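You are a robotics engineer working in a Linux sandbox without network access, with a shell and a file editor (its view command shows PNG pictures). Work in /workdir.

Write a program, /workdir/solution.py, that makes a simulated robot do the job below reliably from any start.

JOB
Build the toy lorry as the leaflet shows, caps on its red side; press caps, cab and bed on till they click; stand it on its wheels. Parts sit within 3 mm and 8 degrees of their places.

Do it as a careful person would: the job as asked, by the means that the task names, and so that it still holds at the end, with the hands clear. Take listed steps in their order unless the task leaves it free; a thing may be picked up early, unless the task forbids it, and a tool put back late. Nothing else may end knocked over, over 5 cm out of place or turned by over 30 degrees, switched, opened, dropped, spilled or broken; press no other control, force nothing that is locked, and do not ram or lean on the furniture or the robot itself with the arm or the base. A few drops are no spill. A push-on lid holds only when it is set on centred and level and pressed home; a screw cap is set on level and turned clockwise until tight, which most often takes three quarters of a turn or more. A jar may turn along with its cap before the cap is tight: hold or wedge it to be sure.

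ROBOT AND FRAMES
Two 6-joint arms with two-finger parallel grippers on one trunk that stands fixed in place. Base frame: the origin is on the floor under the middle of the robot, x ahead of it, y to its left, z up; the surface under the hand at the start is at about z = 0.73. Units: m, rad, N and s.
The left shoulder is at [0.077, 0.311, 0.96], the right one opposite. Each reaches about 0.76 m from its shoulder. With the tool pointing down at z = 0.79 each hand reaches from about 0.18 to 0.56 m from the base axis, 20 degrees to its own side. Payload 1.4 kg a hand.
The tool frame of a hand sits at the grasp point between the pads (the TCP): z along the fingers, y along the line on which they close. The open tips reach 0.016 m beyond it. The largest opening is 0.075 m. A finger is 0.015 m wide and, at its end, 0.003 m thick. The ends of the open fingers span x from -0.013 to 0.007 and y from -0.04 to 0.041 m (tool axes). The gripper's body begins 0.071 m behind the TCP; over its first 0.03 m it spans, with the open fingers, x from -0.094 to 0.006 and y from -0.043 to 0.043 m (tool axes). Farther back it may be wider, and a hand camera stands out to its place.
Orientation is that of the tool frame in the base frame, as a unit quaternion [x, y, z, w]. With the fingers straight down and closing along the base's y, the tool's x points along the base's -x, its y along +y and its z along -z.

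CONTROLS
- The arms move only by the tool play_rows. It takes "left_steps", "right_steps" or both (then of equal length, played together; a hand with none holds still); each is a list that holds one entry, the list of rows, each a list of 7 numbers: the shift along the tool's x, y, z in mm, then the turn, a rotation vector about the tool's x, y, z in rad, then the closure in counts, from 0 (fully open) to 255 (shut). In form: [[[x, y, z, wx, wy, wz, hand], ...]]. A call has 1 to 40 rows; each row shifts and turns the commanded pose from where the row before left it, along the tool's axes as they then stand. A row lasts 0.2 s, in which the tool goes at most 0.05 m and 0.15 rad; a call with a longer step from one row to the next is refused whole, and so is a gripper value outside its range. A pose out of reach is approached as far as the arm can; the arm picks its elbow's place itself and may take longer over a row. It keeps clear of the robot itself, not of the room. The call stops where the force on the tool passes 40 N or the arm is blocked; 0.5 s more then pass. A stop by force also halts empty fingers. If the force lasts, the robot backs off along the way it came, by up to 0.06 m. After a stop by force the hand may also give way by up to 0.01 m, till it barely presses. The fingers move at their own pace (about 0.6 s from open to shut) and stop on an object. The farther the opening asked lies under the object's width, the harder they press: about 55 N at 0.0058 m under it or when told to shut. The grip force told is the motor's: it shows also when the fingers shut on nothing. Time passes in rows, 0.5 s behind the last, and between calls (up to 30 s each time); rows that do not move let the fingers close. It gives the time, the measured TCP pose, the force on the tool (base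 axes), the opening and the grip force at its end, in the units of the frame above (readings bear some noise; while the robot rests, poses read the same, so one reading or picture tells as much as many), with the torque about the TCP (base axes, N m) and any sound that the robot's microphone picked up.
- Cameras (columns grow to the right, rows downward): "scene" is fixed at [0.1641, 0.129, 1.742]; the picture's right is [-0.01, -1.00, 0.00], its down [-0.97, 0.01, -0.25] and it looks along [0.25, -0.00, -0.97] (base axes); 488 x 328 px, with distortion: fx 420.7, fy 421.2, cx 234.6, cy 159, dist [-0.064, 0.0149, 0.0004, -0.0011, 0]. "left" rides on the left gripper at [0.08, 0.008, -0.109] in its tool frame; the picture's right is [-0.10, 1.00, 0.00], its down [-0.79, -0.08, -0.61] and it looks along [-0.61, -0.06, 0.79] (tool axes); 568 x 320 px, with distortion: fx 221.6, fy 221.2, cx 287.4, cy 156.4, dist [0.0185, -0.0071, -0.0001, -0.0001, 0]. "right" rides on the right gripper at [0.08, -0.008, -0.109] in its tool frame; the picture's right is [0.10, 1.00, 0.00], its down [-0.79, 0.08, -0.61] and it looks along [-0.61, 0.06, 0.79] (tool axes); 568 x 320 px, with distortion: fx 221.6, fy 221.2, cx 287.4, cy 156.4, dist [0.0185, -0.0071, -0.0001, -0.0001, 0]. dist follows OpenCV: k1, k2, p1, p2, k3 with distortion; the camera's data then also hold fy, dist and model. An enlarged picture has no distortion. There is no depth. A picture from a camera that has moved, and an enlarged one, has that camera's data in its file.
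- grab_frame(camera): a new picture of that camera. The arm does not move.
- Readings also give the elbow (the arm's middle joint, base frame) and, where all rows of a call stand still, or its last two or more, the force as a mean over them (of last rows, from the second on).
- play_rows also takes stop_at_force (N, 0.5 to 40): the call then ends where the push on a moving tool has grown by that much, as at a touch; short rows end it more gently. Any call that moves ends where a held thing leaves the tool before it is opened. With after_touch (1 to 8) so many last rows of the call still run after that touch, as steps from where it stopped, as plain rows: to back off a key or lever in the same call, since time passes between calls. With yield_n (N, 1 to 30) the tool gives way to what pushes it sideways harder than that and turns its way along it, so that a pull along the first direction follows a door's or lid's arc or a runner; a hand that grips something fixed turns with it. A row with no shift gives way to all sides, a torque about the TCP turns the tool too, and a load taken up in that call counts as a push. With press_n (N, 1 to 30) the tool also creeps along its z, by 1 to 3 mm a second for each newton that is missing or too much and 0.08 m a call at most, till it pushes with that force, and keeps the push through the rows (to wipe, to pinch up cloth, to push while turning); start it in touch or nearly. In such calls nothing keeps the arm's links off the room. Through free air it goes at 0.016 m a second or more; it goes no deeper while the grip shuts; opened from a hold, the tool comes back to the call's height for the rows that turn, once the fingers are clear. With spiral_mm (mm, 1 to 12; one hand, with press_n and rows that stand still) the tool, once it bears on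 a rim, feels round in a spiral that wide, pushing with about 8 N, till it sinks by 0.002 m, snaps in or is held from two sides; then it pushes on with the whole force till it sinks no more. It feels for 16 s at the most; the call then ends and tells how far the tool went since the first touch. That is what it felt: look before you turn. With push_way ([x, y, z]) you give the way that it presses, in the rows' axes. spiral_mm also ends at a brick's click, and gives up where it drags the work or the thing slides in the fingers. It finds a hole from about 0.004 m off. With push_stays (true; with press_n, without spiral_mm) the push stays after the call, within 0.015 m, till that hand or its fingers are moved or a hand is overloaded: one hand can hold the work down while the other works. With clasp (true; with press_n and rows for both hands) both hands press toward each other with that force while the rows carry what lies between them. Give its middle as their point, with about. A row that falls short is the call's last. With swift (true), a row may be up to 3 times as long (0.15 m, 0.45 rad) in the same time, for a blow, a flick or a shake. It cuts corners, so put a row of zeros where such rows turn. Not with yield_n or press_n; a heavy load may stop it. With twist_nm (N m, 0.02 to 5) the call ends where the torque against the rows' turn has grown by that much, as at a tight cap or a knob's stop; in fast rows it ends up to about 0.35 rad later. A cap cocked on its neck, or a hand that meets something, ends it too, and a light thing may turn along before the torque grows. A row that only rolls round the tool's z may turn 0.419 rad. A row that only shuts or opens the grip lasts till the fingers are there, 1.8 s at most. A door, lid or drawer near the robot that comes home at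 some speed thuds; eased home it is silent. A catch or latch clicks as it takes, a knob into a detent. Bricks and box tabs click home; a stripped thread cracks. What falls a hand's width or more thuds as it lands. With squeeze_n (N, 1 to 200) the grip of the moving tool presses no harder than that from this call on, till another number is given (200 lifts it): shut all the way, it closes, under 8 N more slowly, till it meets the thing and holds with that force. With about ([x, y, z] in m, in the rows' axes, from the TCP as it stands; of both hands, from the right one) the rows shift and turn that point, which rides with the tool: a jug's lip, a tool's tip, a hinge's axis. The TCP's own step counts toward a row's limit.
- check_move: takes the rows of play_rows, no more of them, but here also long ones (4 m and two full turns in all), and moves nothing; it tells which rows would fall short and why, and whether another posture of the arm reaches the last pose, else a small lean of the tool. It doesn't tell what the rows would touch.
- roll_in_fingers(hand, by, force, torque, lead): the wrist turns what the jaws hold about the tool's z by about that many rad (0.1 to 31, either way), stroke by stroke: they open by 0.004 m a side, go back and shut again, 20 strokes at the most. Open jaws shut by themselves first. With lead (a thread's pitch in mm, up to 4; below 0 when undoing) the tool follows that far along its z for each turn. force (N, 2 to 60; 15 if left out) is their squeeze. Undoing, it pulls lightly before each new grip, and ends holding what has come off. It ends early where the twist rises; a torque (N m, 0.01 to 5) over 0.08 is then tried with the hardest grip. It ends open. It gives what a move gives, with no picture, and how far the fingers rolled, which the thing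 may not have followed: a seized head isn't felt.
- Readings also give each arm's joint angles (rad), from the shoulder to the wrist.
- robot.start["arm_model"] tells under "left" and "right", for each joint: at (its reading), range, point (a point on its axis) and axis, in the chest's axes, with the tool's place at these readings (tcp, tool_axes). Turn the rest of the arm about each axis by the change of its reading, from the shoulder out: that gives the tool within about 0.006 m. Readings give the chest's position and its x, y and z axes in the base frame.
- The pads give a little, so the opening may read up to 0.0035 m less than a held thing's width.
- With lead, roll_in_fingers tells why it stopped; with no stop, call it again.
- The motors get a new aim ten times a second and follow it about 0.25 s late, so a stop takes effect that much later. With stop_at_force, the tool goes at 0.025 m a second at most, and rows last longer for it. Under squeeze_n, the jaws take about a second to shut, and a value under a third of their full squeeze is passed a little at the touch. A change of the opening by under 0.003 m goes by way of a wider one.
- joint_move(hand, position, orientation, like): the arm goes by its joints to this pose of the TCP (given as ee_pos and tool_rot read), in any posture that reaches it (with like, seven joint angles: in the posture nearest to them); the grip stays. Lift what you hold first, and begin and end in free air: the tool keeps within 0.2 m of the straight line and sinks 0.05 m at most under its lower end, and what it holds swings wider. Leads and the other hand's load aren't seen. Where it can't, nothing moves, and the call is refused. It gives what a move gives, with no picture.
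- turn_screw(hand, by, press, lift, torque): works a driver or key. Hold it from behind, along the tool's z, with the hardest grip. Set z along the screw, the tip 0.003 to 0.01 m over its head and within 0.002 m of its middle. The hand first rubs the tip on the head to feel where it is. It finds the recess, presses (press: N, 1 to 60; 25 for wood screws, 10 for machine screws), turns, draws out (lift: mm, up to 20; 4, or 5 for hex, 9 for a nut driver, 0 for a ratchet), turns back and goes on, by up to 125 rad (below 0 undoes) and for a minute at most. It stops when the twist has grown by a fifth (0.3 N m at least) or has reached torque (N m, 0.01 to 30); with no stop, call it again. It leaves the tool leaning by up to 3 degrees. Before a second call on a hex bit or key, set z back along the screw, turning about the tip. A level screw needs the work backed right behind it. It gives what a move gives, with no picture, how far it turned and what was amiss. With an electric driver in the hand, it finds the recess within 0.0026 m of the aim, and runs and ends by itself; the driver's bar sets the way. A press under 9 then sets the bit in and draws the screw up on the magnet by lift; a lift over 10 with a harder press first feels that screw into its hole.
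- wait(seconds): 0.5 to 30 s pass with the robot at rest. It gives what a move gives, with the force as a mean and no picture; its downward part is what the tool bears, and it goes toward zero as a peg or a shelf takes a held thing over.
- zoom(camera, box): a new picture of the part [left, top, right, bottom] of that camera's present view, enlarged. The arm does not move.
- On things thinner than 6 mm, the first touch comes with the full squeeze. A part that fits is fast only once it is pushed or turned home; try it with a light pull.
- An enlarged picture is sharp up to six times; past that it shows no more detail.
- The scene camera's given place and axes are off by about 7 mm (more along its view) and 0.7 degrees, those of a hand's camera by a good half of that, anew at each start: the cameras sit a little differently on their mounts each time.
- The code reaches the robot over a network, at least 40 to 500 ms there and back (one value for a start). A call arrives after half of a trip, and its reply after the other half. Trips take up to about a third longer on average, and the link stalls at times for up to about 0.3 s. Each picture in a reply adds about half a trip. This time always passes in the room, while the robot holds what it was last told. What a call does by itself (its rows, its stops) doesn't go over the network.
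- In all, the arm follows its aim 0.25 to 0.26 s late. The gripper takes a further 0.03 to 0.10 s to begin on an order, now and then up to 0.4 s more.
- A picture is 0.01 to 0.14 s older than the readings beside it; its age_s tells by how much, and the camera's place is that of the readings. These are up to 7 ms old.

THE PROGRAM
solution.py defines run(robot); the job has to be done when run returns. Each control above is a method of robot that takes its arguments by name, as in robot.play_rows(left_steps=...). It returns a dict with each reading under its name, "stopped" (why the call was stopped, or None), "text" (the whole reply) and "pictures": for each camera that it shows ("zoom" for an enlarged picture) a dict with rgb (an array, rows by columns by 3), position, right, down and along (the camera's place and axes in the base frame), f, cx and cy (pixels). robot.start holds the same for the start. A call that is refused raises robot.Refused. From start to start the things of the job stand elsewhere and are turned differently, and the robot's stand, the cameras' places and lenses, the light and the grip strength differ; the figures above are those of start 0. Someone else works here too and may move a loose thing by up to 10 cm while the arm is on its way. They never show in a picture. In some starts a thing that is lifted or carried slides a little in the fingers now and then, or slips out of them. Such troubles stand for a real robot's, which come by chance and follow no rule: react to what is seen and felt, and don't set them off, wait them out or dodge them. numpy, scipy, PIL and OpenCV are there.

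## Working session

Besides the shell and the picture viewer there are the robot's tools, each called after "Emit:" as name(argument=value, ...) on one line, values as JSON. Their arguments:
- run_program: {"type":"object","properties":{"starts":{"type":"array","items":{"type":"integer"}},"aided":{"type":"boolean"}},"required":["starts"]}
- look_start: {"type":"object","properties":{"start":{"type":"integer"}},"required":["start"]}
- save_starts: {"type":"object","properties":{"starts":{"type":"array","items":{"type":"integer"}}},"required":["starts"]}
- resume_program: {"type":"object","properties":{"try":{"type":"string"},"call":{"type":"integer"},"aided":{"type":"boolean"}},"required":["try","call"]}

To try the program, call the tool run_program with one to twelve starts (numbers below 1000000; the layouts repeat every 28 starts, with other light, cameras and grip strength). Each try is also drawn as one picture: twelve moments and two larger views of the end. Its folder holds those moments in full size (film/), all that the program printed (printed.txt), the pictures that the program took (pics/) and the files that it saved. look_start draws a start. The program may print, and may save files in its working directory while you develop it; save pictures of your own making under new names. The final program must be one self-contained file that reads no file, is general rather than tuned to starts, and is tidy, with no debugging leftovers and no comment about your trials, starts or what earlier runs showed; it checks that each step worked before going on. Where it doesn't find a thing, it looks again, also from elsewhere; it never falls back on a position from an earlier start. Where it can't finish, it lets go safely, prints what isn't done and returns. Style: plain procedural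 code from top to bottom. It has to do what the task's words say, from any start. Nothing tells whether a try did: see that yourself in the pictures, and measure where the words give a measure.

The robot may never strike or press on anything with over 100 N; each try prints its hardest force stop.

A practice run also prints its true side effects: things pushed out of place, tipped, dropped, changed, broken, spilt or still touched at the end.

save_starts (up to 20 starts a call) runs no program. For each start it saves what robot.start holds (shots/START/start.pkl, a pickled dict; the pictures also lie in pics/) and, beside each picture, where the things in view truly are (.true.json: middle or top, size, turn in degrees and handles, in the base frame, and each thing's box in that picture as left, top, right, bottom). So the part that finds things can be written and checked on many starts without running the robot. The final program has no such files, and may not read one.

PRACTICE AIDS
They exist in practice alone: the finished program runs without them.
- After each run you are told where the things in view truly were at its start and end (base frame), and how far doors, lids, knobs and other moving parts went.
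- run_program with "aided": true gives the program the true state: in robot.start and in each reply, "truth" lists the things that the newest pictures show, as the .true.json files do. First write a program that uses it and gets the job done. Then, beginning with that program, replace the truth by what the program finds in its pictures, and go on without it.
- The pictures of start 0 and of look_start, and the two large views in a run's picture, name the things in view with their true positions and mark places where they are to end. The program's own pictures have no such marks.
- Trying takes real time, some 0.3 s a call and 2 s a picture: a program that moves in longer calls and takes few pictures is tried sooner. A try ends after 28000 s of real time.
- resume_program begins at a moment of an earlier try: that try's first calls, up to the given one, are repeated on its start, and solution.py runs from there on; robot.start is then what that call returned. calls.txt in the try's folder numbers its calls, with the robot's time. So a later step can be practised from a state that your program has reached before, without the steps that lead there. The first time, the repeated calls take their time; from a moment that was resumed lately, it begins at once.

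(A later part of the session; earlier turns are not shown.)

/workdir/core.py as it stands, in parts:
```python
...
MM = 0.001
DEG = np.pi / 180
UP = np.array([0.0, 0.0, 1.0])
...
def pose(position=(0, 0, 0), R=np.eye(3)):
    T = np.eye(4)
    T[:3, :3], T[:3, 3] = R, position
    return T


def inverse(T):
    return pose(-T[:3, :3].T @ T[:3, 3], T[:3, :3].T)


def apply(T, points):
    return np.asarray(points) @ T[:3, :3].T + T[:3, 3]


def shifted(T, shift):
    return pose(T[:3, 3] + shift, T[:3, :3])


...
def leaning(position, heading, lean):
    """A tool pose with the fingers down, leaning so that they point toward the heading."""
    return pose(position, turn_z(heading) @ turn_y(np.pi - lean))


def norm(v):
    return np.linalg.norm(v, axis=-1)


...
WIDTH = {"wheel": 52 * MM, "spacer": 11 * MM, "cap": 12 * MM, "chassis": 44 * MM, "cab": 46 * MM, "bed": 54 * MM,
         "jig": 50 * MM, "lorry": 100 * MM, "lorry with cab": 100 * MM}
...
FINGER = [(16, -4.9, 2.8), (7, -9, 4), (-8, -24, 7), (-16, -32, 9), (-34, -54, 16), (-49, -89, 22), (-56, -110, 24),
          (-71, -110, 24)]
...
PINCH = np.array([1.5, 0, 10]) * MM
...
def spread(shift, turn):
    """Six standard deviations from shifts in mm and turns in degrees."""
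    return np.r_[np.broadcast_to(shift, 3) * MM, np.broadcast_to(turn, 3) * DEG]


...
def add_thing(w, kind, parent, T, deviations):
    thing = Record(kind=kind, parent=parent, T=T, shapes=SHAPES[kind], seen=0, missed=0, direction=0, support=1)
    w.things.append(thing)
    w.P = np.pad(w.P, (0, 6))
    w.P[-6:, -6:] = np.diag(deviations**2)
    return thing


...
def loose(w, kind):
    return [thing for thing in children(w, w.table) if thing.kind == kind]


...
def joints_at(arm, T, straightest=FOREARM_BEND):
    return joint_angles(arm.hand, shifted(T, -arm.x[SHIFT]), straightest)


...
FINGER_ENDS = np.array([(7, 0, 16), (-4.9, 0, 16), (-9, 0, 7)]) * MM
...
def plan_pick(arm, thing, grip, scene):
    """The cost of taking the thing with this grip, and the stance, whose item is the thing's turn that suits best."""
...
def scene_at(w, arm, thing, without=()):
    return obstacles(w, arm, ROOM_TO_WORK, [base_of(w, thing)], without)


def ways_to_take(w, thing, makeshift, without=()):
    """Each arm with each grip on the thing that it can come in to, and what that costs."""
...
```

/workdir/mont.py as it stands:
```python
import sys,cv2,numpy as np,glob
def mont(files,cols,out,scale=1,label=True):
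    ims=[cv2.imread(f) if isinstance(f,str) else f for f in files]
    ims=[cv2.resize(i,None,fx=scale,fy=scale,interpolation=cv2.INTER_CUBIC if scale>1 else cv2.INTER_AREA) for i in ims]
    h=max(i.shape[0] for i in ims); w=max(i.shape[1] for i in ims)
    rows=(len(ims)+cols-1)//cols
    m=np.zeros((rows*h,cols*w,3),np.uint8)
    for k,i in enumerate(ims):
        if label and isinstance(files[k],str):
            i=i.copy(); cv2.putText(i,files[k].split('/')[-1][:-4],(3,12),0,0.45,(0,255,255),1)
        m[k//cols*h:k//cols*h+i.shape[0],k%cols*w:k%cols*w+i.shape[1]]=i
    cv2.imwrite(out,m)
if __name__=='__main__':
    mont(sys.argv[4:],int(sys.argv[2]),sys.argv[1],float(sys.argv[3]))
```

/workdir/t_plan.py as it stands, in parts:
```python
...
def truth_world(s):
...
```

```bash
cd /workdir; for s in 64 74 67 51 43 41; do echo "== $s"; grep -E "TUMBLE|LAID|FORGET|REFOUND|SETBACK|CRASH" runs/039_start$s/log.txt | sed 's/array//g; s/np.float64//g; s/np.int64//g' | cut -c1-260 | head -22; done
```

```text
== 64
  91   157 TUMBLE cab (90, 0) cost inf
  91   157 TUMBLE chassis (0, 90) cost inf
  91   157 TUMBLE spacer (0, 90) cost inf
 516   736 FORGET [484.1  -1.4  15.6] -90.02810637277666
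 516   736 SETBACK the chassis is forgotten
 521   743 REFOUND [484.8  -3.2  15.6] -90.20015351552208 [-0. -0.  1.] [(([484.,  -3., 758.]), 0, -91.0)]
 551   787 FORGET [482.5  -1.8  15.6] -90.02998224715043
 551   787 SETBACK the chassis is forgotten
 561   801 REFOUND [483.3  -2.2  15.6] -90.04161582102648 [-0.  0.  1.] [(([483.,  -2., 759.]), 0, -91.0)]
== 74
  61    87 TUMBLE cab (0, -90) cost 15.07858984292577
  92   134 LAID [412.  245.8 760. ] [1. 0. 0.] FOUND [(([412.8, 247.2,  30. ]), ([ 1.,  0., -0.]), 3, (99), (0.9692307692307692))] TRUE [(([400., 225., 760.]), 90, -120.0)]
  92   134 TUMBLE chassis (0, -90) cost 17.308704770203406
 121   187 LAID [375.  -12.5 815. ] [1. 0. 0.] FOUND [(([377.5, -12. ,  85. ]), ([ 1., -0., -0.]), 3, np.float32(15.0), (0.9942857142857143))] TRUE [(([378.,   1., 815.]), 90, 91.0)]
 121   187 TUMBLE chassis (-90, 0) cost 20.990742269187457
 155   246 LAID [368.8 -39.2 752. ] [ 0. -1.  0.] FOUND [(([370.4, -43.5,  22. ]), ([ 0., -1., -0.]), 3, np.float32(15.0), (0.9972067039106145))] TRUE [(([376., -54., 752.]), 90, -150.0)]
 155   246 TUMBLE cap (0, 90) cost inf
 569   829 FORGET [382.9   2.2  15.5] -89.99492487413163
 569   829 SETBACK the chassis is forgotten
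 574   834 REFOUND [383.5   2.3  15.6] -89.74488534539958 [-0. -0.  1.] [(([383.,   4., 758.]), 0, -90.0)]
 592   860 SETBACK the chassis is not where it stood
 610   886 SETBACK no hand can stand the lorry up
 610   886 SETBACK no hand can stand the lorry up
 610   886 SETBACK no hand can stand the lorry up
 610   886 SETBACK no hand can stand the lorry up
 610   886 SETBACK no hand can stand the lorry up
 610   886 SETBACK no hand can stand the lorry up
 610   886 SETBACK no hand can stand the lorry up
== 67
  36    39 TUMBLE cab (-90, 0) cost 26.885154733066564
  85   145 LAID [500. -26. 753.] [ 0. -1.  0.] FOUND [(([500.8, -25.4,  23. ]), ([ 0., -1.,  0.]), 3, (135), (0.9398907103825137))] TRUE [(([502., -51., 753.]), 90, -180.0)]
  85   145 TUMBLE cab (180, 0) cost 17.400758698389275
 114   192 LAID [400. 225. 778.] [ 0.  0. -1.] FOUND [(([401.2, 224.9,  48. ]), ([-0.,  0., -1.]), 3, (74), (0.8301886792452831))] TRUE [(([402., 225., 755.]), 180, -30.0)]
 114   192 TUMBLE chassis (0, 90) cost 11.246330458137587
 147   244 LAID [381.2 -10.8 815. ] [-1.  0.  0.] FOUND [(([385.5, -13.4,  85. ]), ([-1.,  0., -0.]), 3, np.float32(15.0), (0.9621212121212122))] TRUE [(([380.,  -2., 815.]), 90, -61.0)]
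 147   244 TUMBLE chassis (90, 0) cost 17.949514100138416
 177   298 LAID [375.   12.5 752. ] [0. 1. 0.] FOUND [(([376. ,  12.8,  22. ]), ([-0.,  1.,  0.]), 3, np.float32(15.0), (0.9932432432432432))] TRUE [(([377.,   0., 752.]), 90, 0.0)]
 669  1085 FORGET [380.3   5.8  15.6] -30.13026427567561
 669  1085 SETBACK the chassis is forgotten
 674  1090 REFOUND [380.9   6.1  15.6] -30.07614973820406 [-0. -0.  1.] [(([381.,   6., 758.]), 0, -30.0)]
 793  1310 FORGET [396.   -3.4  15.5] -30.651695528294514
 793  1310 SETBACK the chassis is forgotten
 798  1315 REFOUND [397.5  -4.1  15.6] -30.632069713071832 [ 0. -0.  1.] [(([398.,  -4., 758.]), 0, -31.0)]
== 51
  68   152 SETBACK the fingers missed the spacer
  77   195 SETBACK the spacer does not show under the fingers
 168   371 SETBACK stopped in row 6 (left hand): the held thing left the tool; the commanded pose is now the measured one
 198   420 TUMBLE bed (0, 90) cost 11.643071187884953
 231   493 LAID [375.  14. 780.] [1. 0. 0.] FOUND [(([369.8,  -6.1,  50. ]), ([-1.,  0.,  0.]), 3, 0, (0.952054794520548))] TRUE [(([369.,   9., 780.]), 90, -89.0)]
 231   493 TUMBLE bed (90, 0) cost 21.40310023701138
 261   551 LAID [362.9  -7.  757. ] [0. 1. 0.] FOUND [(([361.6,  -6. ,  27. ]), ([0., 1., 0.]), 3, 0, (0.993421052631579))] TRUE [(([373.,   2., 757.]), 90, 120.0)]
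 261   551 TUMBLE cab (0, 90) cost 19.93039302836463
 293   609 LAID [ 325. -276.  760.] [-1.  0.  0.] FOUND [(([ 323.3, -297.8,   48. ]), ([-0., -0., -1.]), 3, (58), (0.8629441624365483))] TRUE [(([ 322., -297.,  760.]), 90, 89.0)]
 510  1008 SETBACK the spacer is not where it was
 529  1040 SETBACK the spacer is not where it was
 729  1418 FORGET [ 458.4 -221.7   15.6] -59.942097685219075
 729  1418 SETBACK the chassis is forgotten
 734  1424 REFOUND [ 457.4 -222.4   15.6] -59.856364135978524 [ 0. -0.  1.] [(([ 457., -221.,  758.]), 0, -60.0)]
 770  1490 FORGET [ 454.5 -215.3   15.6] -59.459514863433554
 770  1490 SETBACK the chassis is forgotten
 775  1496 REFOUND [ 450.2 -212.8   15.5] -59.14670109161013 [0. 0. 1.] [(([ 451., -211.,  758.]), 0, -60.0)]
 808  1588 SETBACK the bed does not show under the fingers
== 43
 537   962 FORGET [365.1  26.1  15.6] 90.17814893545943
 537   962 SETBACK the chassis is forgotten
 542   968 REFOUND [366.   26.5  15.6] 90.27183496387161 [0. 0. 1.] [(([365.,  26., 759.]), 0, 90.0)]
 588  1045 FORGET [365.8  28.6  15.6] 89.74513312886135
 588  1045 SETBACK the chassis is forgotten
 593  1052 REFOUND [365.6  28.2  15.6] 89.39155051428831 [-0.  0.  1.] [(([365.,  27., 758.]), 0, 89.0)]
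== 41
 321   519 SETBACK the hand does not get to the wheel
 447   731 FORGET [318.6  57.   15.6] 60.06111782155631
 447   731 SETBACK the chassis is forgotten
 456   748 REFOUND [318.6  56.7  15.5] 60.155014751244266 [-0.  0.  1.] [(([320.,  57., 758.]), 0, 60.0)]
 490   805 FORGET [318.4  56.8  15.6] 60.20853503080448
 490   805 SETBACK the chassis is forgotten
 496   811 REFOUND [319.1  56.4  15.6] 60.178597152683416 [-0.  0.  1.] [(([320.,  57., 758.]), 0, 60.0)]
```

```bash
cd /workdir && awk '$1>=574' runs/039_start74/log.txt | cut -c1-215 | head -48
```

```text
 574   834  look_for chassis True [383.5   2.3  15.6] cha+1.00/1.4 whe+1.00/0.2 spa-0.62/0.0 whe+0.79/0.3 cap+0.82/0.4 whe+0.98/0.2 spa+0.82/0.3 whe+0.90/0.5 cap+1.00/1.0
 574   834 REFOUND [383.5   2.3  15.6] -89.74488534539958 [-0. -0.  1.] [(array([383.,   4., 758.]), 0, -90.0)]
 574   834 STEP 18 fit_on_deck cab cpu 252
 574   834 MOVE cost 13.5 ('cab', 'chassis') cpu 0
 574   834 PICK cab right [411.3 245.9 760. ] up [ 1.  0. -0.] dir 963 gripcost 0.0 w46
 577   841  at lean 40 q [57. 55. 56. 25. -3. -1.] | cab+0.64/1.1
 578   841  check True tool z 134 | cab+0.54/1.1
 580   843  check True tool z 97 | cab+0.58/0.8
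 582   846  check True tool z 41 | cab+0.42/0.8
 583   847  settled 1 [0.7 0.3 0.8]
 584   847  check True tool z 39 | cab+0.40/0.3
 584   847  settled 0 [ 1.7 -0.3 -0.4]
 587   851  held 45.6 [-0.3 -0.1  0.1] [ 0.2 -0.2 -0.1] (0.99, 1.62, 0.77)
 587   851 PUT cab on chassis
 589   857  at lean 50 q [ 15.  29. 129.   1. -50. 114.] | jig+1.00/0.9 cab+0.88/0.5 cha+1.00/1.0 whe+1.00/1.3 whe+1.00/0.3
 592   860  in h29 miss [ 2.6 -0.2  0.6]  err[ 0.3 -0.8 -0.1] tilt1/0 | cab+0.93/0.7 cha+0.98/1.2
 592   860 SETBACK the chassis is not where it stood
 593   862  push 0 F [ 0.7 -0.1 -1.1] at [51.4 -2.7 47.4]
 594   863 PUT cab on table
 596   868 SLID cab [-0.7  0.2  5.6 -0.1  3.5 -0.1] 0.73/0.7 -> 0.97/1.5
 596   868  at lean 40 q [ 48.  22. 126.  -9.  10.  15.] | jig+0.87/1.3 cab+0.97/1.5
 599   870  in h32 miss [-2.7 -3.4 -5.9]  | jig+0.69/0.9 cab+0.92/1.2
 601   872  in h10 miss [ -6.7 -22.1 -26.1]  | jig+0.68/1.7 cab+0.85/0.8
 603   877  push 0 F [-0.2  0.1  0.7] at 
 608   886 NOTICED lorry [385.9  43.7  36.5] [ 0. -0. -1.] 1 (0.83, 0.4, 0.82)
 609   886 SEARCHED lorry 1 calls 4 bed16(313,-359) jig57(551,-91) lea0(693,-226) cab46(396,12 up[1. 0. 0.]) lor3(386,44 up[ 0. -0. -1.])
 610   886  look_for chassis True [385.6  44.2  36.5] cab-0.15/1.0 cha+0.87/1.2 whe+0.82/0.5 whe+0.79/1.1 cap+1.00/0.2 whe+1.00/0.6 spa+0.77/0.1 spa+1.00/0.2 whe-0.64/1.0
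 610   886 MOVE cost inf  cpu 108
 610   886 SETBACK no hand can stand the lorry up
 610   886 MOVE cost inf  cpu 110
 610   886 SETBACK no hand can stand the lorry up
 610   886 MOVE cost inf  cpu 111
 610   886 SETBACK no hand can stand the lorry up
 610   886 MOVE cost inf  cpu 104
 610   886 SETBACK no hand can stand the lorry up
 610   886 MOVE cost inf  cpu 107
 610   886 SETBACK no hand can stand the lorry up
 610   886 MOVE cost inf  cpu 109
 610   886 SETBACK no hand can stand the lorry up
 610   886 MOVE cost inf  cpu 104
 610   886 SETBACK no hand can stand the lorry up
 610   886 STEP 19 clear_hands cpu 1011
```

View /workdir/runs/039_start74/film.png

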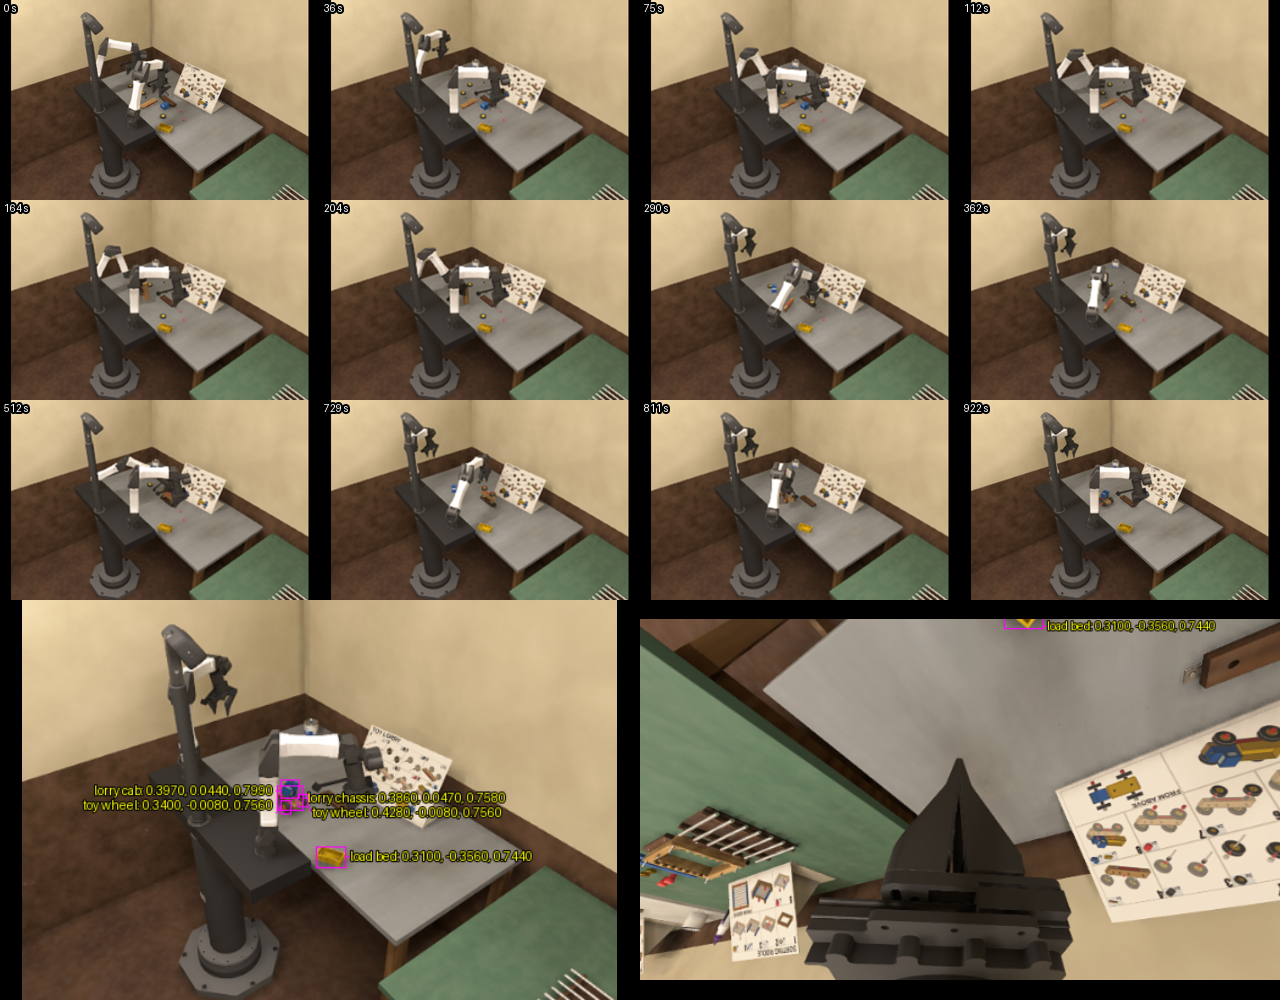

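```bash
cd /workdir && awk '$1>=674 && $1<=793' runs/039_start67/log.txt | grep -v "check\|settled" | cut -c1-170 | head -70
```

```text
 674  1090  look_for chassis True [380.9   6.1  15.6] cha+1.00/0.8 whe+0.93/0.7 spa-0.62/0.6 whe+0.90/0.6 cap+1.00/0.8 whe+0.95/0.5 spa+0.77/0.1 spa+1.00/0.3 whe+0.96/0.6
 674  1090 REFOUND [380.9   6.1  15.6] -30.07614973820406 [-0. -0.  1.] [(array([381.,   6., 758.]), 0, -30.0)]
 674  1090 STEP 18 fit_on_deck cab cpu 507
 674  1090 MOVE cost 65.8 ('cab', 'table') cpu 21
 674  1090 PICK cab left [401.2 225.6 778.1] up [-0.  0. -1.] dir 426 gripcost 0.0 w46
 677  1118  at lean 50 q [ -6.   4. 149. -20.  17.  18.] | jig+0.97/1.0 bed+0.92/0.8 cab+0.94/2.9 cha-0.67/0.9 whe+0.93/0.9 whe+1.00/0.8 whe+0.88/0.2
 687  1130  held 45.5 [ 0.5  0.  -1.3] [ 0.1 -0.3 -0.1] (0.99, 1.63, 0.9)
 687  1130 PUT cab on table
 689  1135  at lean 40 q [ -4.  60.  72.  71.  35. -54.] | jig+0.99/1.0 cab+1.00/0.5 cha+1.00/0.3 whe+0.91/1.3 whe+0.73/0.4
 692  1138  in h32 miss [-0.9  1.1  0.3]  | cab+1.00/0.4
 694  1140  in h10 miss [-0.9 -0.4 -1.7]  | cab+1.00/0.2
 696  1143  push 0 F [-2.3 -0.1  0.8] at 
 698  1148 MOVE cost 50.5 ('cab', 'table') cpu 25
 698  1148 PICK cab left [437.  170.8 760. ] up [-1.  0.  0.] dir 883 gripcost 0.0 w46
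 701  1176  at lean 10 q [-21.  33.  88.  59. -10. -78.] | jig+1.00/0.7 cab+0.67/1.5
 712  1189  held 45.199999999999996 [ 0.8 -0.  -2. ] [0.1 0.2 0.1] (1.0, 0.56, 0.76)
 712  1189 PUT cab on table
 714  1193  at lean 10 q [-23.  37.  94.  40.   0.  10.] | cab+0.95/0.3 cha+0.81/0.8 whe+0.88/0.8 whe+0.79/0.8 whe+1.00/0.4
 717  1196  in h32 miss [-0.1  0.2 -0.2]  | cab+0.96/0.2 cha+1.00/1.1 whe+0.93/0.9 whe+0.85/1.6
 719  1198  in h10 miss [-0.4  1.2 -0.9]  | cab+0.97/0.5 whe+0.87/0.4
 721  1201  push 0 F [-1.7  1.   0.8] at 
 723  1206 MOVE cost 25.3 ('cab', 'table') cpu 7
 723  1206 PICK cab left [445.8 138.  760. ] up [-1.  0.  0.] dir 1681 gripcost 0.0 w46
 726  1216  at lean 50 q [-20.   8. 139. -15.   7.   9.] | jig+1.00/0.6 bed+0.95/0.5 cab+0.76/0.3 cha+0.75/0.6 whe+0.92/0.9 whe+1.00/0.3
 736  1228  held 45.0 [ 0.8 -0.  -0.4] [ 0.2  0.2 -0.1] (0.99, 1.07, 0.81)
 736  1228 PUT cab on table
 738  1234  at lean 40 q [ 12.  37. 116.  38.  38. -72.] | jig+1.00/1.4 cab+0.97/0.8
 741  1237  in h32 miss [-0.4 -1.1  1. ]  | cab+0.98/0.5
 743  1239  in h10 miss [ 1.1  0.8 -0.1]  | cab+0.91/0.9
 745  1242  push 0 F [-0.4  0.7  1.4] at 
 747  1247 MOVE cost 1.4 ('cab', 'chassis') cpu 0
 747  1247 PICK cab left [375. 225. 730.] up [0. 0. 1.] dir 2436 gripcost 0.0 w46
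 750  1254  at lean 20 q [-11.  19. 114.  46.  19.  81.] | jig+0.73/0.8 bed+1.00/0.4 cab+0.40/0.6 cha+0.76/0.6 whe+0.93/0.3 whe+0.89/0.8 whe+0.82/0.2 whe+1.00/0.4
 763  1268  held 45.199999999999996 [-0.  -0.  -2.2] [0.1 0.1 0. ] (1.0, 0.83, 0.89)
 763  1268 PUT cab on chassis
 765  1272  at lean 20 q [-41.  47.  71.  44.  -4.  -8.] | jig+1.00/1.3 bed+1.00/0.3 cab+0.97/0.3 cha+0.78/0.4 whe+0.97/0.9 whe+0.94/0.7
 768  1275  in h29 miss [-5.5  5.  -1.1]  err[ 0.6 -0.5  0.6] tilt1/0 | jig+1.00/0.6 cab+0.99/0.8 cha+0.94/0.2 whe+0.97/0.5 spa+1.00/0.3 whe+0.95/0.5 cap+1.00/0.8
 770  1277  in h18 miss [ 0.6 -0.5  2. ]  err[0.4 0.  0.4] tilt1/0 | jig+1.00/0.4 cab+1.00/1.0 whe+0.98/0.7 whe+0.99/0.2 cap+1.00/0.6
 772  1279  in h12 miss [-4.1  3.8 -4. ]  err[ 0.2 -0.3 -0.5] tilt1/0 | jig+1.00/1.1 cab+1.00/0.7 whe+0.98/1.1 spa+1.00/0.5 whe+0.99/1.0 cap+1.00/0.2
 776  1284  push 7 F [-1.9  0.9  6.9] at [61.1 -0.9 24.7]
 776  1284  height 6.7 of 7.0 side [ 5.9 -4.5] turn [-0.7 -1.1  0. ] F [-1.9  0.9  6.9]
 777  1286  push 0 F [-1.   1.8  0.1] at [65.3 -0.7 27.9]
 779  1288  in h42 miss [ 9.2 -7.3  2.9]  err[0.4 0.2 0.6] tilt0/0 | jig+1.00/1.7 cab+0.99/0.5 cha+0.85/0.5 whe-0.50/3.9 whe+0.98/3.2 cap+1.00/0.2
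 781  1290  in h29 miss [0.4 0.7 2.7]  err[ 0.1  0.1 -0.2] tilt0/0 | jig+1.00/1.1 cab+1.00/0.5 whe+0.98/1.6 whe+0.97/0.9 cap+1.00/0.5
 783  1292  in h18 miss [-1.5  3.1 -3.9]  err[ 0.  -0.4  0.4] tilt1/0 | jig+1.00/0.7 cab+1.00/0.6 whe+0.98/0.8 spa+1.00/0.5 whe+0.96/0.7 cap+1.00/0.5
 785  1294  in h12 miss [0.3 0.5 1.3]  err[ 0.1 -0.8  0.2] tilt0/0 | cab+0.99/0.6 whe+0.99/1.0 whe+0.97/0.9 cap+1.00/0.6
 787  1297 HEARD heard: snap
 787  1297  push 7 F [-2.   1.6  6.2] at [52.4  0.5 17. ]
 787  1297  height -1.0 of 7.0 side [0.2 0.2] turn [0.8 0.7 0.1] F [-2.   1.6  6.2]
 788  1299  push 0 F [-1.   1.2 -0.3] at [56.  -0.3 18.8]
 789  1300  push 0 F [-1.5  1.5 -0.3] at 
 792  1305 STEP 19 forget_lorry cpu 577
 793  1310 FORGET [396.   -3.4  15.5] -30.651695528294514
 793  1310 SETBACK the chassis is forgotten
```

```bash
cd /workdir && awk '$1>=36 && $1<=198' runs/039_start51/log.txt | cut -c1-175 | grep -v "push 0" | head -90
```

```text
  36    50 SURVEY whe14(328,-136) cab12(408,-431) bed10(302,-304) jig16(499,60) whe10(320,227) cha15(489,-264) whe12(554,288) whe14(410,179) lea0(635,45) cap7(416,-128) cap5(2
  36    50 STEP 1 bring_near cpu 13
  55   101 NOTICED spacer [534.6 113.8  -0.1] [-0. -0.  1.] 1 (0.89, 0.04, 0.75)
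  56   101 SEARCHED spacer 4 calls 20 whe17(329,-136) cab14(408,-431) bed12(302,-304) jig26(500,60) whe13(320,227) cha22(489,-264) whe14(555,288) whe24(410,179) lea0(635,45) c
  56   101 MOVE cost 27.7 ('spacer', 'table') cpu 23
  56   101 PICK spacer left [534.5 113.7 729.9] up [-0. -0.  1.] dir 0 gripcost 14.0 w11
  59   138  at lean 25 q [-13.  64.  51.  54.  18. -14.] | jig+0.96/2.3 cha+0.60/0.8 axl+0.85/1.4 axl+0.78/1.2 spa+1.00/0.7 spa+1.00/1.3
  60   138  check True tool z 69 | axl+0.92/1.6 spa+0.95/0.6
  62   143  check True tool z 37 | axl+0.85/0.8 spa+1.00/0.6
  64   145  check True tool z 28 | axl+0.86/2.0 spa+1.00/0.2
  66   149  settled 2 [ 0.4 -1.4 -0.8]
  67   149  check True tool z 23 | axl+0.86/0.6 spa+1.00/0.3
  67   149  settled 0 [ 0.5 -1.4 -0.2]
  68   152 SETBACK the fingers missed the spacer
  71   157 MOVE cost 34.0 ('spacer', 'table') cpu 26
  71   157 PICK spacer left [535.5 112.6 729.9] up [-0. -0.  1.] dir 0 gripcost 14.0 w11
  74   191  at lean 22 q [-13.  67.  43.  60.  17. -22.] | jig+0.95/3.5 cha+0.79/1.6 whe+1.00/2.3 axl+0.93/2.9 axl+0.79/1.9 spa+1.00/1.1
  75   191  check False tool z 72 | axl+0.91/2.1 spa-0.03/1.5
  77   195  check False tool z 49 | axl+0.89/0.8 spa-0.27/0.9
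  77   195 SETBACK the spacer does not show under the fingers
 164   365 NOTICED spacer [ 435.8 -413.6   -0.1] [-0. -0.  1.] 1 (0.75, 0.01, 0.67)
 168   371 STOPPED stopped in row 6 (left hand): the held thing left the tool; the commanded pose is now the measured one
 168   371 HEARD heard: thud
 168   371 SETBACK stopped in row 6 (left hand): the held thing left the tool; the commanded pose is now the measured one
 173   375 UNEXPECTED view
 188   406 NOTICED spacer [530.  563.5  -0.1] [ 0. -0.  1.] 1 (0.75, 0.02, 1.0)
 197   420 NOTICED spacer [530.2 562.8  -0.1] [-0.  0.  1.] 1 (1.0, 0.02, 0.67)
 198   420 SEARCHED spacer 4 calls 30 whe32(330,-137) cab23(409,-432) bed22(303,-304) jig85(501,59) whe31(322,227) cha47(490,-265) whe53(557,287) whe78(412,178) lea0(635,45) c
 198   420 STEP 2 tumble_one 0 cpu 132
 198   420 TUMBLE bed (0, 90) cost 11.643071187884953
 198   420 PICK bed right [ 302.7 -303.8  729.9] up [ 0. -0.  1.] dir 0 gripcost 0.0 w54
```

```bash
cd /workdir && cd runs/039_start51 && grep -A16 "^68 \|^70 \|^79 " texts.txt | grep "^[0-9]\|left_width\|left_contact" | cut -c1-100; ls o00[6-9]*.jpg | tr '\n' ' '; cd ../..; python3 mont.py v/m.png 3 0.75 runs/039_start51/o00{64,67,74,75,77}.jpg $(ls runs/039_start51/o008[0-9].jpg | head -1)
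```

```text
68 play_rows {} t: 151.7
left_contact_force: [-1.3, 0.1, 0.2]
left_width: 0.0029
70 play_rows {} t: 154.8
left_contact_force: [-0.6, 0.5, -0.2]
left_width: 0.013
79 play_rows {} t: 199.8
left_contact_force: [0.5, -0.4, -1.7]
left_width: 0.034
o0060.jpg o0062.jpg o0064.jpg o0067.jpg o0074.jpg o0075.jpg o0077.jpg o0083.jpg o0084.jpg o0085.jpg o0087.jpg o0088.jpg o0089.jpg o0091.jpg o0092.jpg o0093.jpg o0095.jpg o0096.jpg o0097.jpg o0099.jpg 
```

View /workdir/v/m.png

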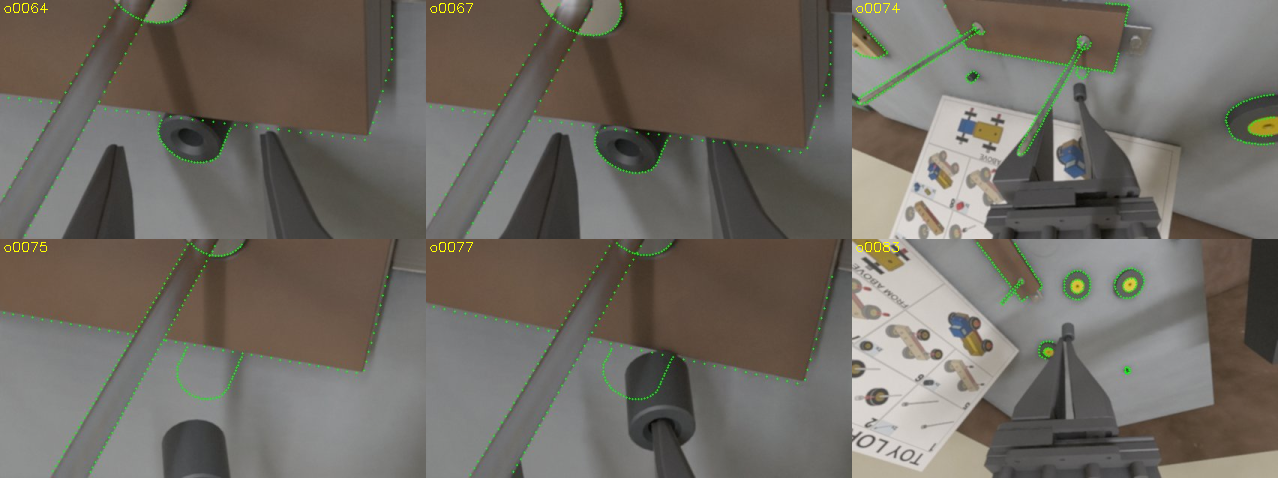

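```bash
cd /workdir && cat > v/cov.py <<'EOF'
exec(open('/workdir/core.py').read())
depths,backs,_=np.array(FINGER[::-1]).T
for at in [(0,0,7),(0,0,11),(2.5,0,11),(4,0,11),(5.5,0,11)]:
  for side in (0,np.pi):
    row=[]
    for lean in (0,10,25,40,52,58):
        T=pose(np.multiply(at,MM))@leaning((0,0,0),side,lean*DEG)@pose(-PINCH)
        T=shifted(T,max(2.5*MM-apply(T,FINGER_ENDS)[:,2].min(),0)*UP)
        p=apply(inverse(T),[(0,0,z*MM) for z in np.arange(0.5,14,0.25)])/MM
        d=np.minimum(np.minimum(16-p[:,2],7-p[:,0]),p[:,0]-np.interp(p[:,2],depths,backs))
        row.append('%4.1f/%4.1f'%((d>0).sum()/4,(d>1.5).sum()/4))
    print(at,'pinch %s'%('beyond' if side==0 else 'before'),*row)
EOF
python3 v/cov.py; grep -h "PICK \(spacer\|cap\|wheel\).*gripcost \(1[2-9]\|2\)" runs/03[589]*/log.txt -A12 | grep "PICK\|at lean\|held\|SETBACK" | cut -c1-110 | head -40
```

```text
(0, 0, 7) pinch beyond 11.2/10.0 10.5/ 9.0 10.2/ 8.5 11.0/ 9.0 10.2/ 8.5 10.0/ 8.2
(0, 0, 7) pinch before 11.2/10.0 10.5/ 9.0 10.2/ 8.5 11.0/ 9.0 10.2/ 8.5 10.0/ 8.2
(0, 0, 11) pinch beyond  9.0/ 7.5  9.0/ 7.5  9.5/ 7.8 10.8/ 8.8  9.8/ 8.0  9.2/ 7.5
(0, 0, 11) pinch before  9.0/ 7.5  9.0/ 7.5  9.5/ 7.8 10.8/ 8.8  9.8/ 8.0  9.2/ 7.5
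(2.5, 0, 11) pinch beyond  9.0/ 7.5  9.5/ 8.0 10.5/ 7.0  8.5/ 6.0  8.0/ 6.0  7.8/ 6.0
(2.5, 0, 11) pinch before  9.0/ 7.5  8.5/ 7.0  8.2/ 6.8  8.5/ 6.8  9.5/ 7.0 10.2/ 7.2
(4, 0, 11) pinch beyond  9.0/ 0.0  9.8/ 3.2  7.2/ 3.8  6.8/ 4.2  6.8/ 4.8  6.8/ 5.0
(4, 0, 11) pinch before  9.0/ 7.5  8.2/ 6.8  7.8/ 6.0  7.2/ 5.5  7.5/ 5.0  7.8/ 5.0
(5.5, 0, 11) pinch beyond  3.2/ 0.0  3.2/ 0.0  4.0/ 0.5  5.0/ 2.5  5.5/ 3.8  6.0/ 4.2
(5.5, 0, 11) pinch before  9.0/ 7.5  8.0/ 6.5  7.0/ 5.2  6.0/ 4.2  5.5/ 3.2  5.5/ 2.5
  57    81 PICK spacer left [534.7 113.2 729.9] up [-0. -0.  1.] dir 0 gripcost 14.0 w11
  61   105  at lean 22 q [-13.  75.  27.  69.  20. -12.] | jig+0.74/3.0 cha+0.52/3.7 axl-0.41/2.5 axl-0.35/5.3
  64   109 SETBACK the spacer does not show under the fingers
  67   114 PICK wheel left [410.7 178.6 730. ] up [ 0. -0.  1.] dir 0 gripcost 0.0 w52
  69   132 SETBACK stopped in row 24 (left hand): the arm was blocked; the commanded pose is now the measured 
 710  1116 PICK spacer left [534.5 111.7 729.9] up [-0.  0.  1.] dir 0 gripcost 14.0 w11
 713  1148  at lean 22 q [-13.  72.  34.  66.  18. -17.] | whe-0.04/0.6 whe-0.28/3.3 whe+1.00/2.5 axl-0.32/2.9
 716  1151 SETBACK the spacer does not show under the fingers
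 919  1414 PICK spacer left [534.8 112.  729.9] up [-0. -0.  1.] dir 0 gripcost 14.0 w11
 921  1453 SETBACK stopped in row 37 (left hand): the arm was blocked; the commanded pose is now the measured 
 921  1453 PICK spacer left [534.8 112.  729.9] up [-0. -0.  1.] dir 0 gripcost 14.0 w11
 931  1482  at lean 21 q [-12.  72.  32.  68.  18. -25.] | whe-0.28/0.2 axl-0.26/1.2 axl-0.00/0.4 cha-0.42/5.4
 948  1510 PICK spacer left [534.9 111.7 729.9] up [-0. -0.  1.] dir 0 gripcost 12.0 w11
 958  1548  at lean 15 q [-19.  77.  26.  72.  -3. -19.] | whe-0.15/1.0 jig-0.09/2.6 whe-0.25/1.3 axl-0.39/1.5
 981  1576 PICK spacer left [534.8 112.3 729.9] up [-0. -0.  1.] dir 0 gripcost 14.0 w11
 984  1614  at lean 22 q [-13.  77.  25.  71.  20. -12.] | whe-0.00/0.1 jig-0.18/2.6 whe-0.13/3.1 axl-0.36/1.8
 987  1618 SETBACK the spacer does not show under the fingers
 166   248 PICK spacer left [174.5 347.3 729.9] up [ 0. -0.  1.] dir 0 gripcost 14.0 w11
 171   276  at lean 28 q [ 17.  23. 132.  52. -11. -23.] | whe+1.00/0.4 whe+0.96/0.9 spa+1.00/0.4 spa+0.83/1.2
 185   296 SETBACK the hand does not get to the spacer
 188   306 PICK spacer left [174.4 348.3 729.9] up [ 0. -0.  1.] dir 0 gripcost 14.0 w11
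 192   335  at lean 28 q [ 11.  12. 125.  70.  -0.  51.] | bed+1.00/1.2 whe+1.00/0.3 whe+1.00/0.5 whe+0.92/0.4
 202   347  held 11.2 [ 0.4  0.  -1. ] [ 0.1 -1.3 -0.2] (0.53, 2.9, 0.79)
 204   352  at lean 21 q [-60.  50.  83.  49. -21.  91.] | cab+0.86/0.7 cha+0.88/0.6 whe+1.00/0.8 cap+1.00/0.6
  57    82 PICK spacer left [534.5 113.6 729.9] up [-0. -0.  1.] dir 0 gripcost 14.0 w11
  61   113  at lean 22 q [-13.  70.  39.  63.  18. -17.] | jig+0.97/2.6 cha+0.68/2.0 whe+1.00/2.1 axl+0.77/2.9
  77   132  held 9.9 [4.4 0.  1. ] [-0.   0.2  0. ] (0.67, 7.99, 0.97)
  80   147  at lean 10 q [-42.  53.  69.  57.  10.  46.] | cha+0.69/1.7 axl+0.81/1.1 spa+0.71/1.6
  60    98 PICK wheel left [724.3  87.8 730. ] up [-0.  0.  1.] dir 0 gripcost 14.0 w52
  63   119  at lean 55 q [-13.  77.  36.  14.  19.   3.] | whe+1.00/1.2 jig+0.99/1.0 axl+0.92/0.8 axl+0.85/0.3
  72   130  held 50.5 [-1.3  0.   0.5] [-0.  -0.6 -0. ] (0.42, 3.12, 0.89)
  74   137  at lean 54 q [-53.  53.  86. -13.   7.   5.] | whe+0.95/2.8 cha+0.97/1.2 cab+0.85/1.8 cap+0.94/0.6
  56   101 PICK spacer left [534.5 113.7 729.9] up [-0. -0.  1.] dir 0 gripcost 14.0 w11
  59   138  at lean 25 q [-13.  64.  51.  54.  18. -14.] | jig+0.96/2.3 cha+0.60/0.8 axl+0.85/1.4 axl+0.78/1.2
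  68   152 SETBACK the fingers missed the spacer
  71   157 PICK spacer left [535.5 112.6 729.9] up [-0. -0.  1.] dir 0 gripcost 14.0 w11
  74   191  at lean 22 q [-13.  67.  43.  60.  17. -22.] | jig+0.95/3.5 cha+0.79/1.6 whe+1.00/2.3 axl+0.93/2.9
  77   195 SETBACK the spacer does not show under the fingers
 168   371 STOPPED stopped in row 6 (left hand): the held thing left the tool; the commanded pose is now the m
 168   371 SETBACK stopped in row 6 (left hand): the held thing left the tool; the commanded pose is now the m
```

```bash
cd /workdir && cat > v/mk.py <<'EOF'
import sys; sys.path.insert(0,'/workdir')
from t_plan import *
old=core.pinches
for s,spot in [(23,(0.535,0.113)),(1,(0.175,0.348)),(8,(0.726,0.086)),(18,(0.621,0.022)),(13,(0.411,0.018)),(5,(0.533,0.026)),(6,(0.532,0.074))]:
    try: w=truth_world(s)
    except Exception as e: print(s,'no shots'); continue
    kind='wheel' if s==8 else 'spacer'
    t=min(loose(w,kind),key=lambda t:norm(t.T[:2,3]-spot))
    if norm(t.T[:2,3]-spot)>0.01: t=add_thing(w,kind,w.table,pose((*spot,0)),spread(0,0))
    out=[]
    for at in [(0,0,7),(0,0,11),(2.5,0,11),(2.5,0,13),(4,0,11),(5.5,0,11)]:
        core.pinches=lambda k:[(pose(np.multiply(at,MM)),WIDTH[k],0)]
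        ways=ways_to_take(w,t,True)
        if not ways: out.append('%s: -'%(at,)); continue
        c,(arm,g)=min(ways,key=lambda x:x[0]); st=plan_pick(arm,t,g,scene_at(w,arm,t))[1]
        out.append('%s: %.0f/l%.0f/q%.0f'%(at,c,np.arccos(-st.T[2,2])/DEG,joints_at(arm,st.T)[2]/DEG))
    print(s,*out,flush=True)
EOF
OMP_NUM_THREADS=1 timeout 550 python3 v/mk.py
```

```text
23 (0, 0, 7): 19/l20/q33 (0, 0, 11): 19/l20/q33 (2.5, 0, 11): 13/l21/q51 (2.5, 0, 13): 13/l21/q51 (4, 0, 11): 11/l22/q59 (5.5, 0, 11): 10/l22/q58
1 (0, 0, 7): 27/l30/q131 (0, 0, 11): 27/l30/q131 (2.5, 0, 11): 22/l28/q135 (2.5, 0, 13): 22/l28/q135 (4, 0, 11): 20/l28/q135 (5.5, 0, 11): 18/l30/q130
8 (0, 0, 7): 36/l53/q29 (0, 0, 11): 36/l53/q29 (2.5, 0, 11): 39/l54/q32 (2.5, 0, 13): 39/l54/q32 (4, 0, 11): 44/l54/q30 (5.5, 0, 11): 62/l54/q27
18 no shots
13 (0, 0, 7): 5/l15/q78 (0, 0, 11): 5/l15/q78 (2.5, 0, 11): 5/l15/q78 (2.5, 0, 13): 5/l15/q78 (4, 0, 11): 5/l15/q77 (5.5, 0, 11): 5/l15/q77
5 (0, 0, 7): 103/l21/q32 (0, 0, 11): 103/l21/q32 (2.5, 0, 11): 22/l22/q44 (2.5, 0, 13): 22/l21/q29 (4, 0, 11): 14/l22/q43 (5.5, 0, 11): 12/l22/q42
6 (0, 0, 7): - (0, 0, 11): - (2.5, 0, 11): 31/l21/q46 (2.5, 0, 13): 28/l10/q35 (4, 0, 11): 18/l21/q45 (5.5, 0, 11): 13/l22/q54
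numpy/_core/fromnumeric.py:3860: RuntimeWarning: Mean of empty slice.
  return _methods._mean(a, axis=axis, dtype=dtype,
numpy/_core/_methods.py:144: RuntimeWarning: invalid value encountered in scalar divide
  ret = ret.dtype.type(ret / rcount)
```

```bash
cd /workdir && awk '$1>=734' runs/039_start51/log.txt | cut -c1-140 | grep "PICK\|NOTICED\|SETB\|check\|PUT" | head -40; grep "NOTICED cab" runs/039_start51/log.txt | cut -c1-120 | head -8; ls runs/039_start51/o02{2,3,4,5,6}*.jpg | xargs -n1 basename | tr '\n' ' '
```

```text
 734  1424 PICK cab right [ 323.4 -274.6  760. ] up [-1. -0. -0.] dir 199 gripcost 0.0 w46
 738  1436  check True tool z 133 | cab+0.55/1.3
 740  1440  check True tool z 98 | cab+0.46/0.9
 742  1444  check True tool z 44 | cab+0.50/0.7
 747  1449  check True tool z 37 | cab+0.55/1.4
 751  1456 PUT cab on chassis
 770  1490 SETBACK the chassis is forgotten
 773  1496 NOTICED lorry with cab [ 450.7 -212.3   15.6] [0. 0. 1.] 1 (0.84, 0.49, 0.93)
 775  1496 PICK bed right [361.2  -6.4 757. ] up [0. 1. 0.] dir 0 gripcost 6.0 w28
 779  1534  check True tool z 108 | bed+1.00/0.6
 781  1538  check True tool z 74 | bed+1.00/1.0
 783  1542  check True tool z 25 | bed+1.00/1.4
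 785  1544  check True tool z 19 | bed+1.00/0.7
 791  1553 PUT bed on table
 802  1578 PICK bed right [375.  14. 780.] up [1. 0. 0.] dir 0 gripcost 6.0 w54
 806  1584  check False tool z 226 | 
 808  1588  check False tool z 196 | 
 808  1588 SETBACK the bed does not show under the fingers
 814  1600 NOTICED bed [374.8 -10.4  50. ] [-1.  0. -0.] 1 (1.0, 0.27, 1.0)
 815  1600 PICK bed left [374.8 -10.2 780. ] up [-1.  0.  0.] dir 0 gripcost 0.0 w54
 820  1619  check False tool z 189 | whe-0.47/0.8 whe-0.60/1.6 cab-0.20/0.9
 822  1623  check True tool z 157 | cha+0.69/1.3 whe+0.90/3.4 spa+0.93/1.0 whe+1.00/1.5 cab+1.00/2.3 bed+0.96/1.3
 824  1628  check True tool z 60 | whe+0.91/1.8 whe+0.88/0.3 cab+0.78/0.7 bed+0.99/2.3
 827  1631  check True tool z 57 | whe+0.89/1.0 whe+0.96/0.2 cab+0.78/0.6 bed+0.99/1.5
 830  1637 PUT bed on table
 841  1658 PICK bed right [350.   0. 730.] up [0. 0. 1.] dir 0 gripcost 0.0 w54
 846  1670  check True tool z 98 | bed+1.00/0.6
 848  1675  check True tool z 59 | bed+1.00/1.1
 850  1678  check True tool z 36 | bed+1.00/0.9
 855  1683  check True tool z 33 | bed+1.00/1.0
 858  1688 PUT bed on chassis
 292   609 NOTICED cab [ 323.5 -297.7   48. ] [-0.  0. -1.] 1 (0.91, 0.09, 1.0)
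 718  1397 NOTICED cab [ 324.2 -274.8   30. ] [-1. -0. -0.] 4 (0.91, 0.32, 1.0)
o0220.jpg o0222.jpg o0230.jpg o0234.jpg o0235.jpg o0237.jpg o0239.jpg o0242.jpg o0245.jpg o0247.jpg o0248.jpg o0250.jpg o0252.jpg o0260.jpg o0264.jpg o0265.jpg o0267.jpg o0269.jpg 
```

```bash
cd /workdir && cd runs/039_start51 && ls o02{3,6}*.jpg o07[7-9]*.jpg o08[0-4]*.jpg | tr '\n' ' ' | sed 's/.jpg//g'; cd ../..; python3 mont.py v/m.png 4 0.55 runs/039_start51/o0{230,234,260,778,779,788,790,806,814,822,830,846}.jpg 2>&1 | tail -1
```

```text
o0230 o0234 o0235 o0237 o0239 o0260 o0264 o0265 o0267 o0269 o0773 o0775 o0778 o0779 o0781 o0783 o0785 o0791 o0793 o0794 o0796 o0798 o0805 o0806 o0808 o0814 o0819 o0820 o0822 o0824 o0827 o0830 o0832 o0833 o0835 o0837 o0845 o0846 o0848 
```

```bash
cd /workdir && python3 mont.py v/m.png 4 0.55 runs/039_start51/o0{230,234,235,260,264,265,778,779,814,822,833,846}.jpg
```

```text
(no output)
```

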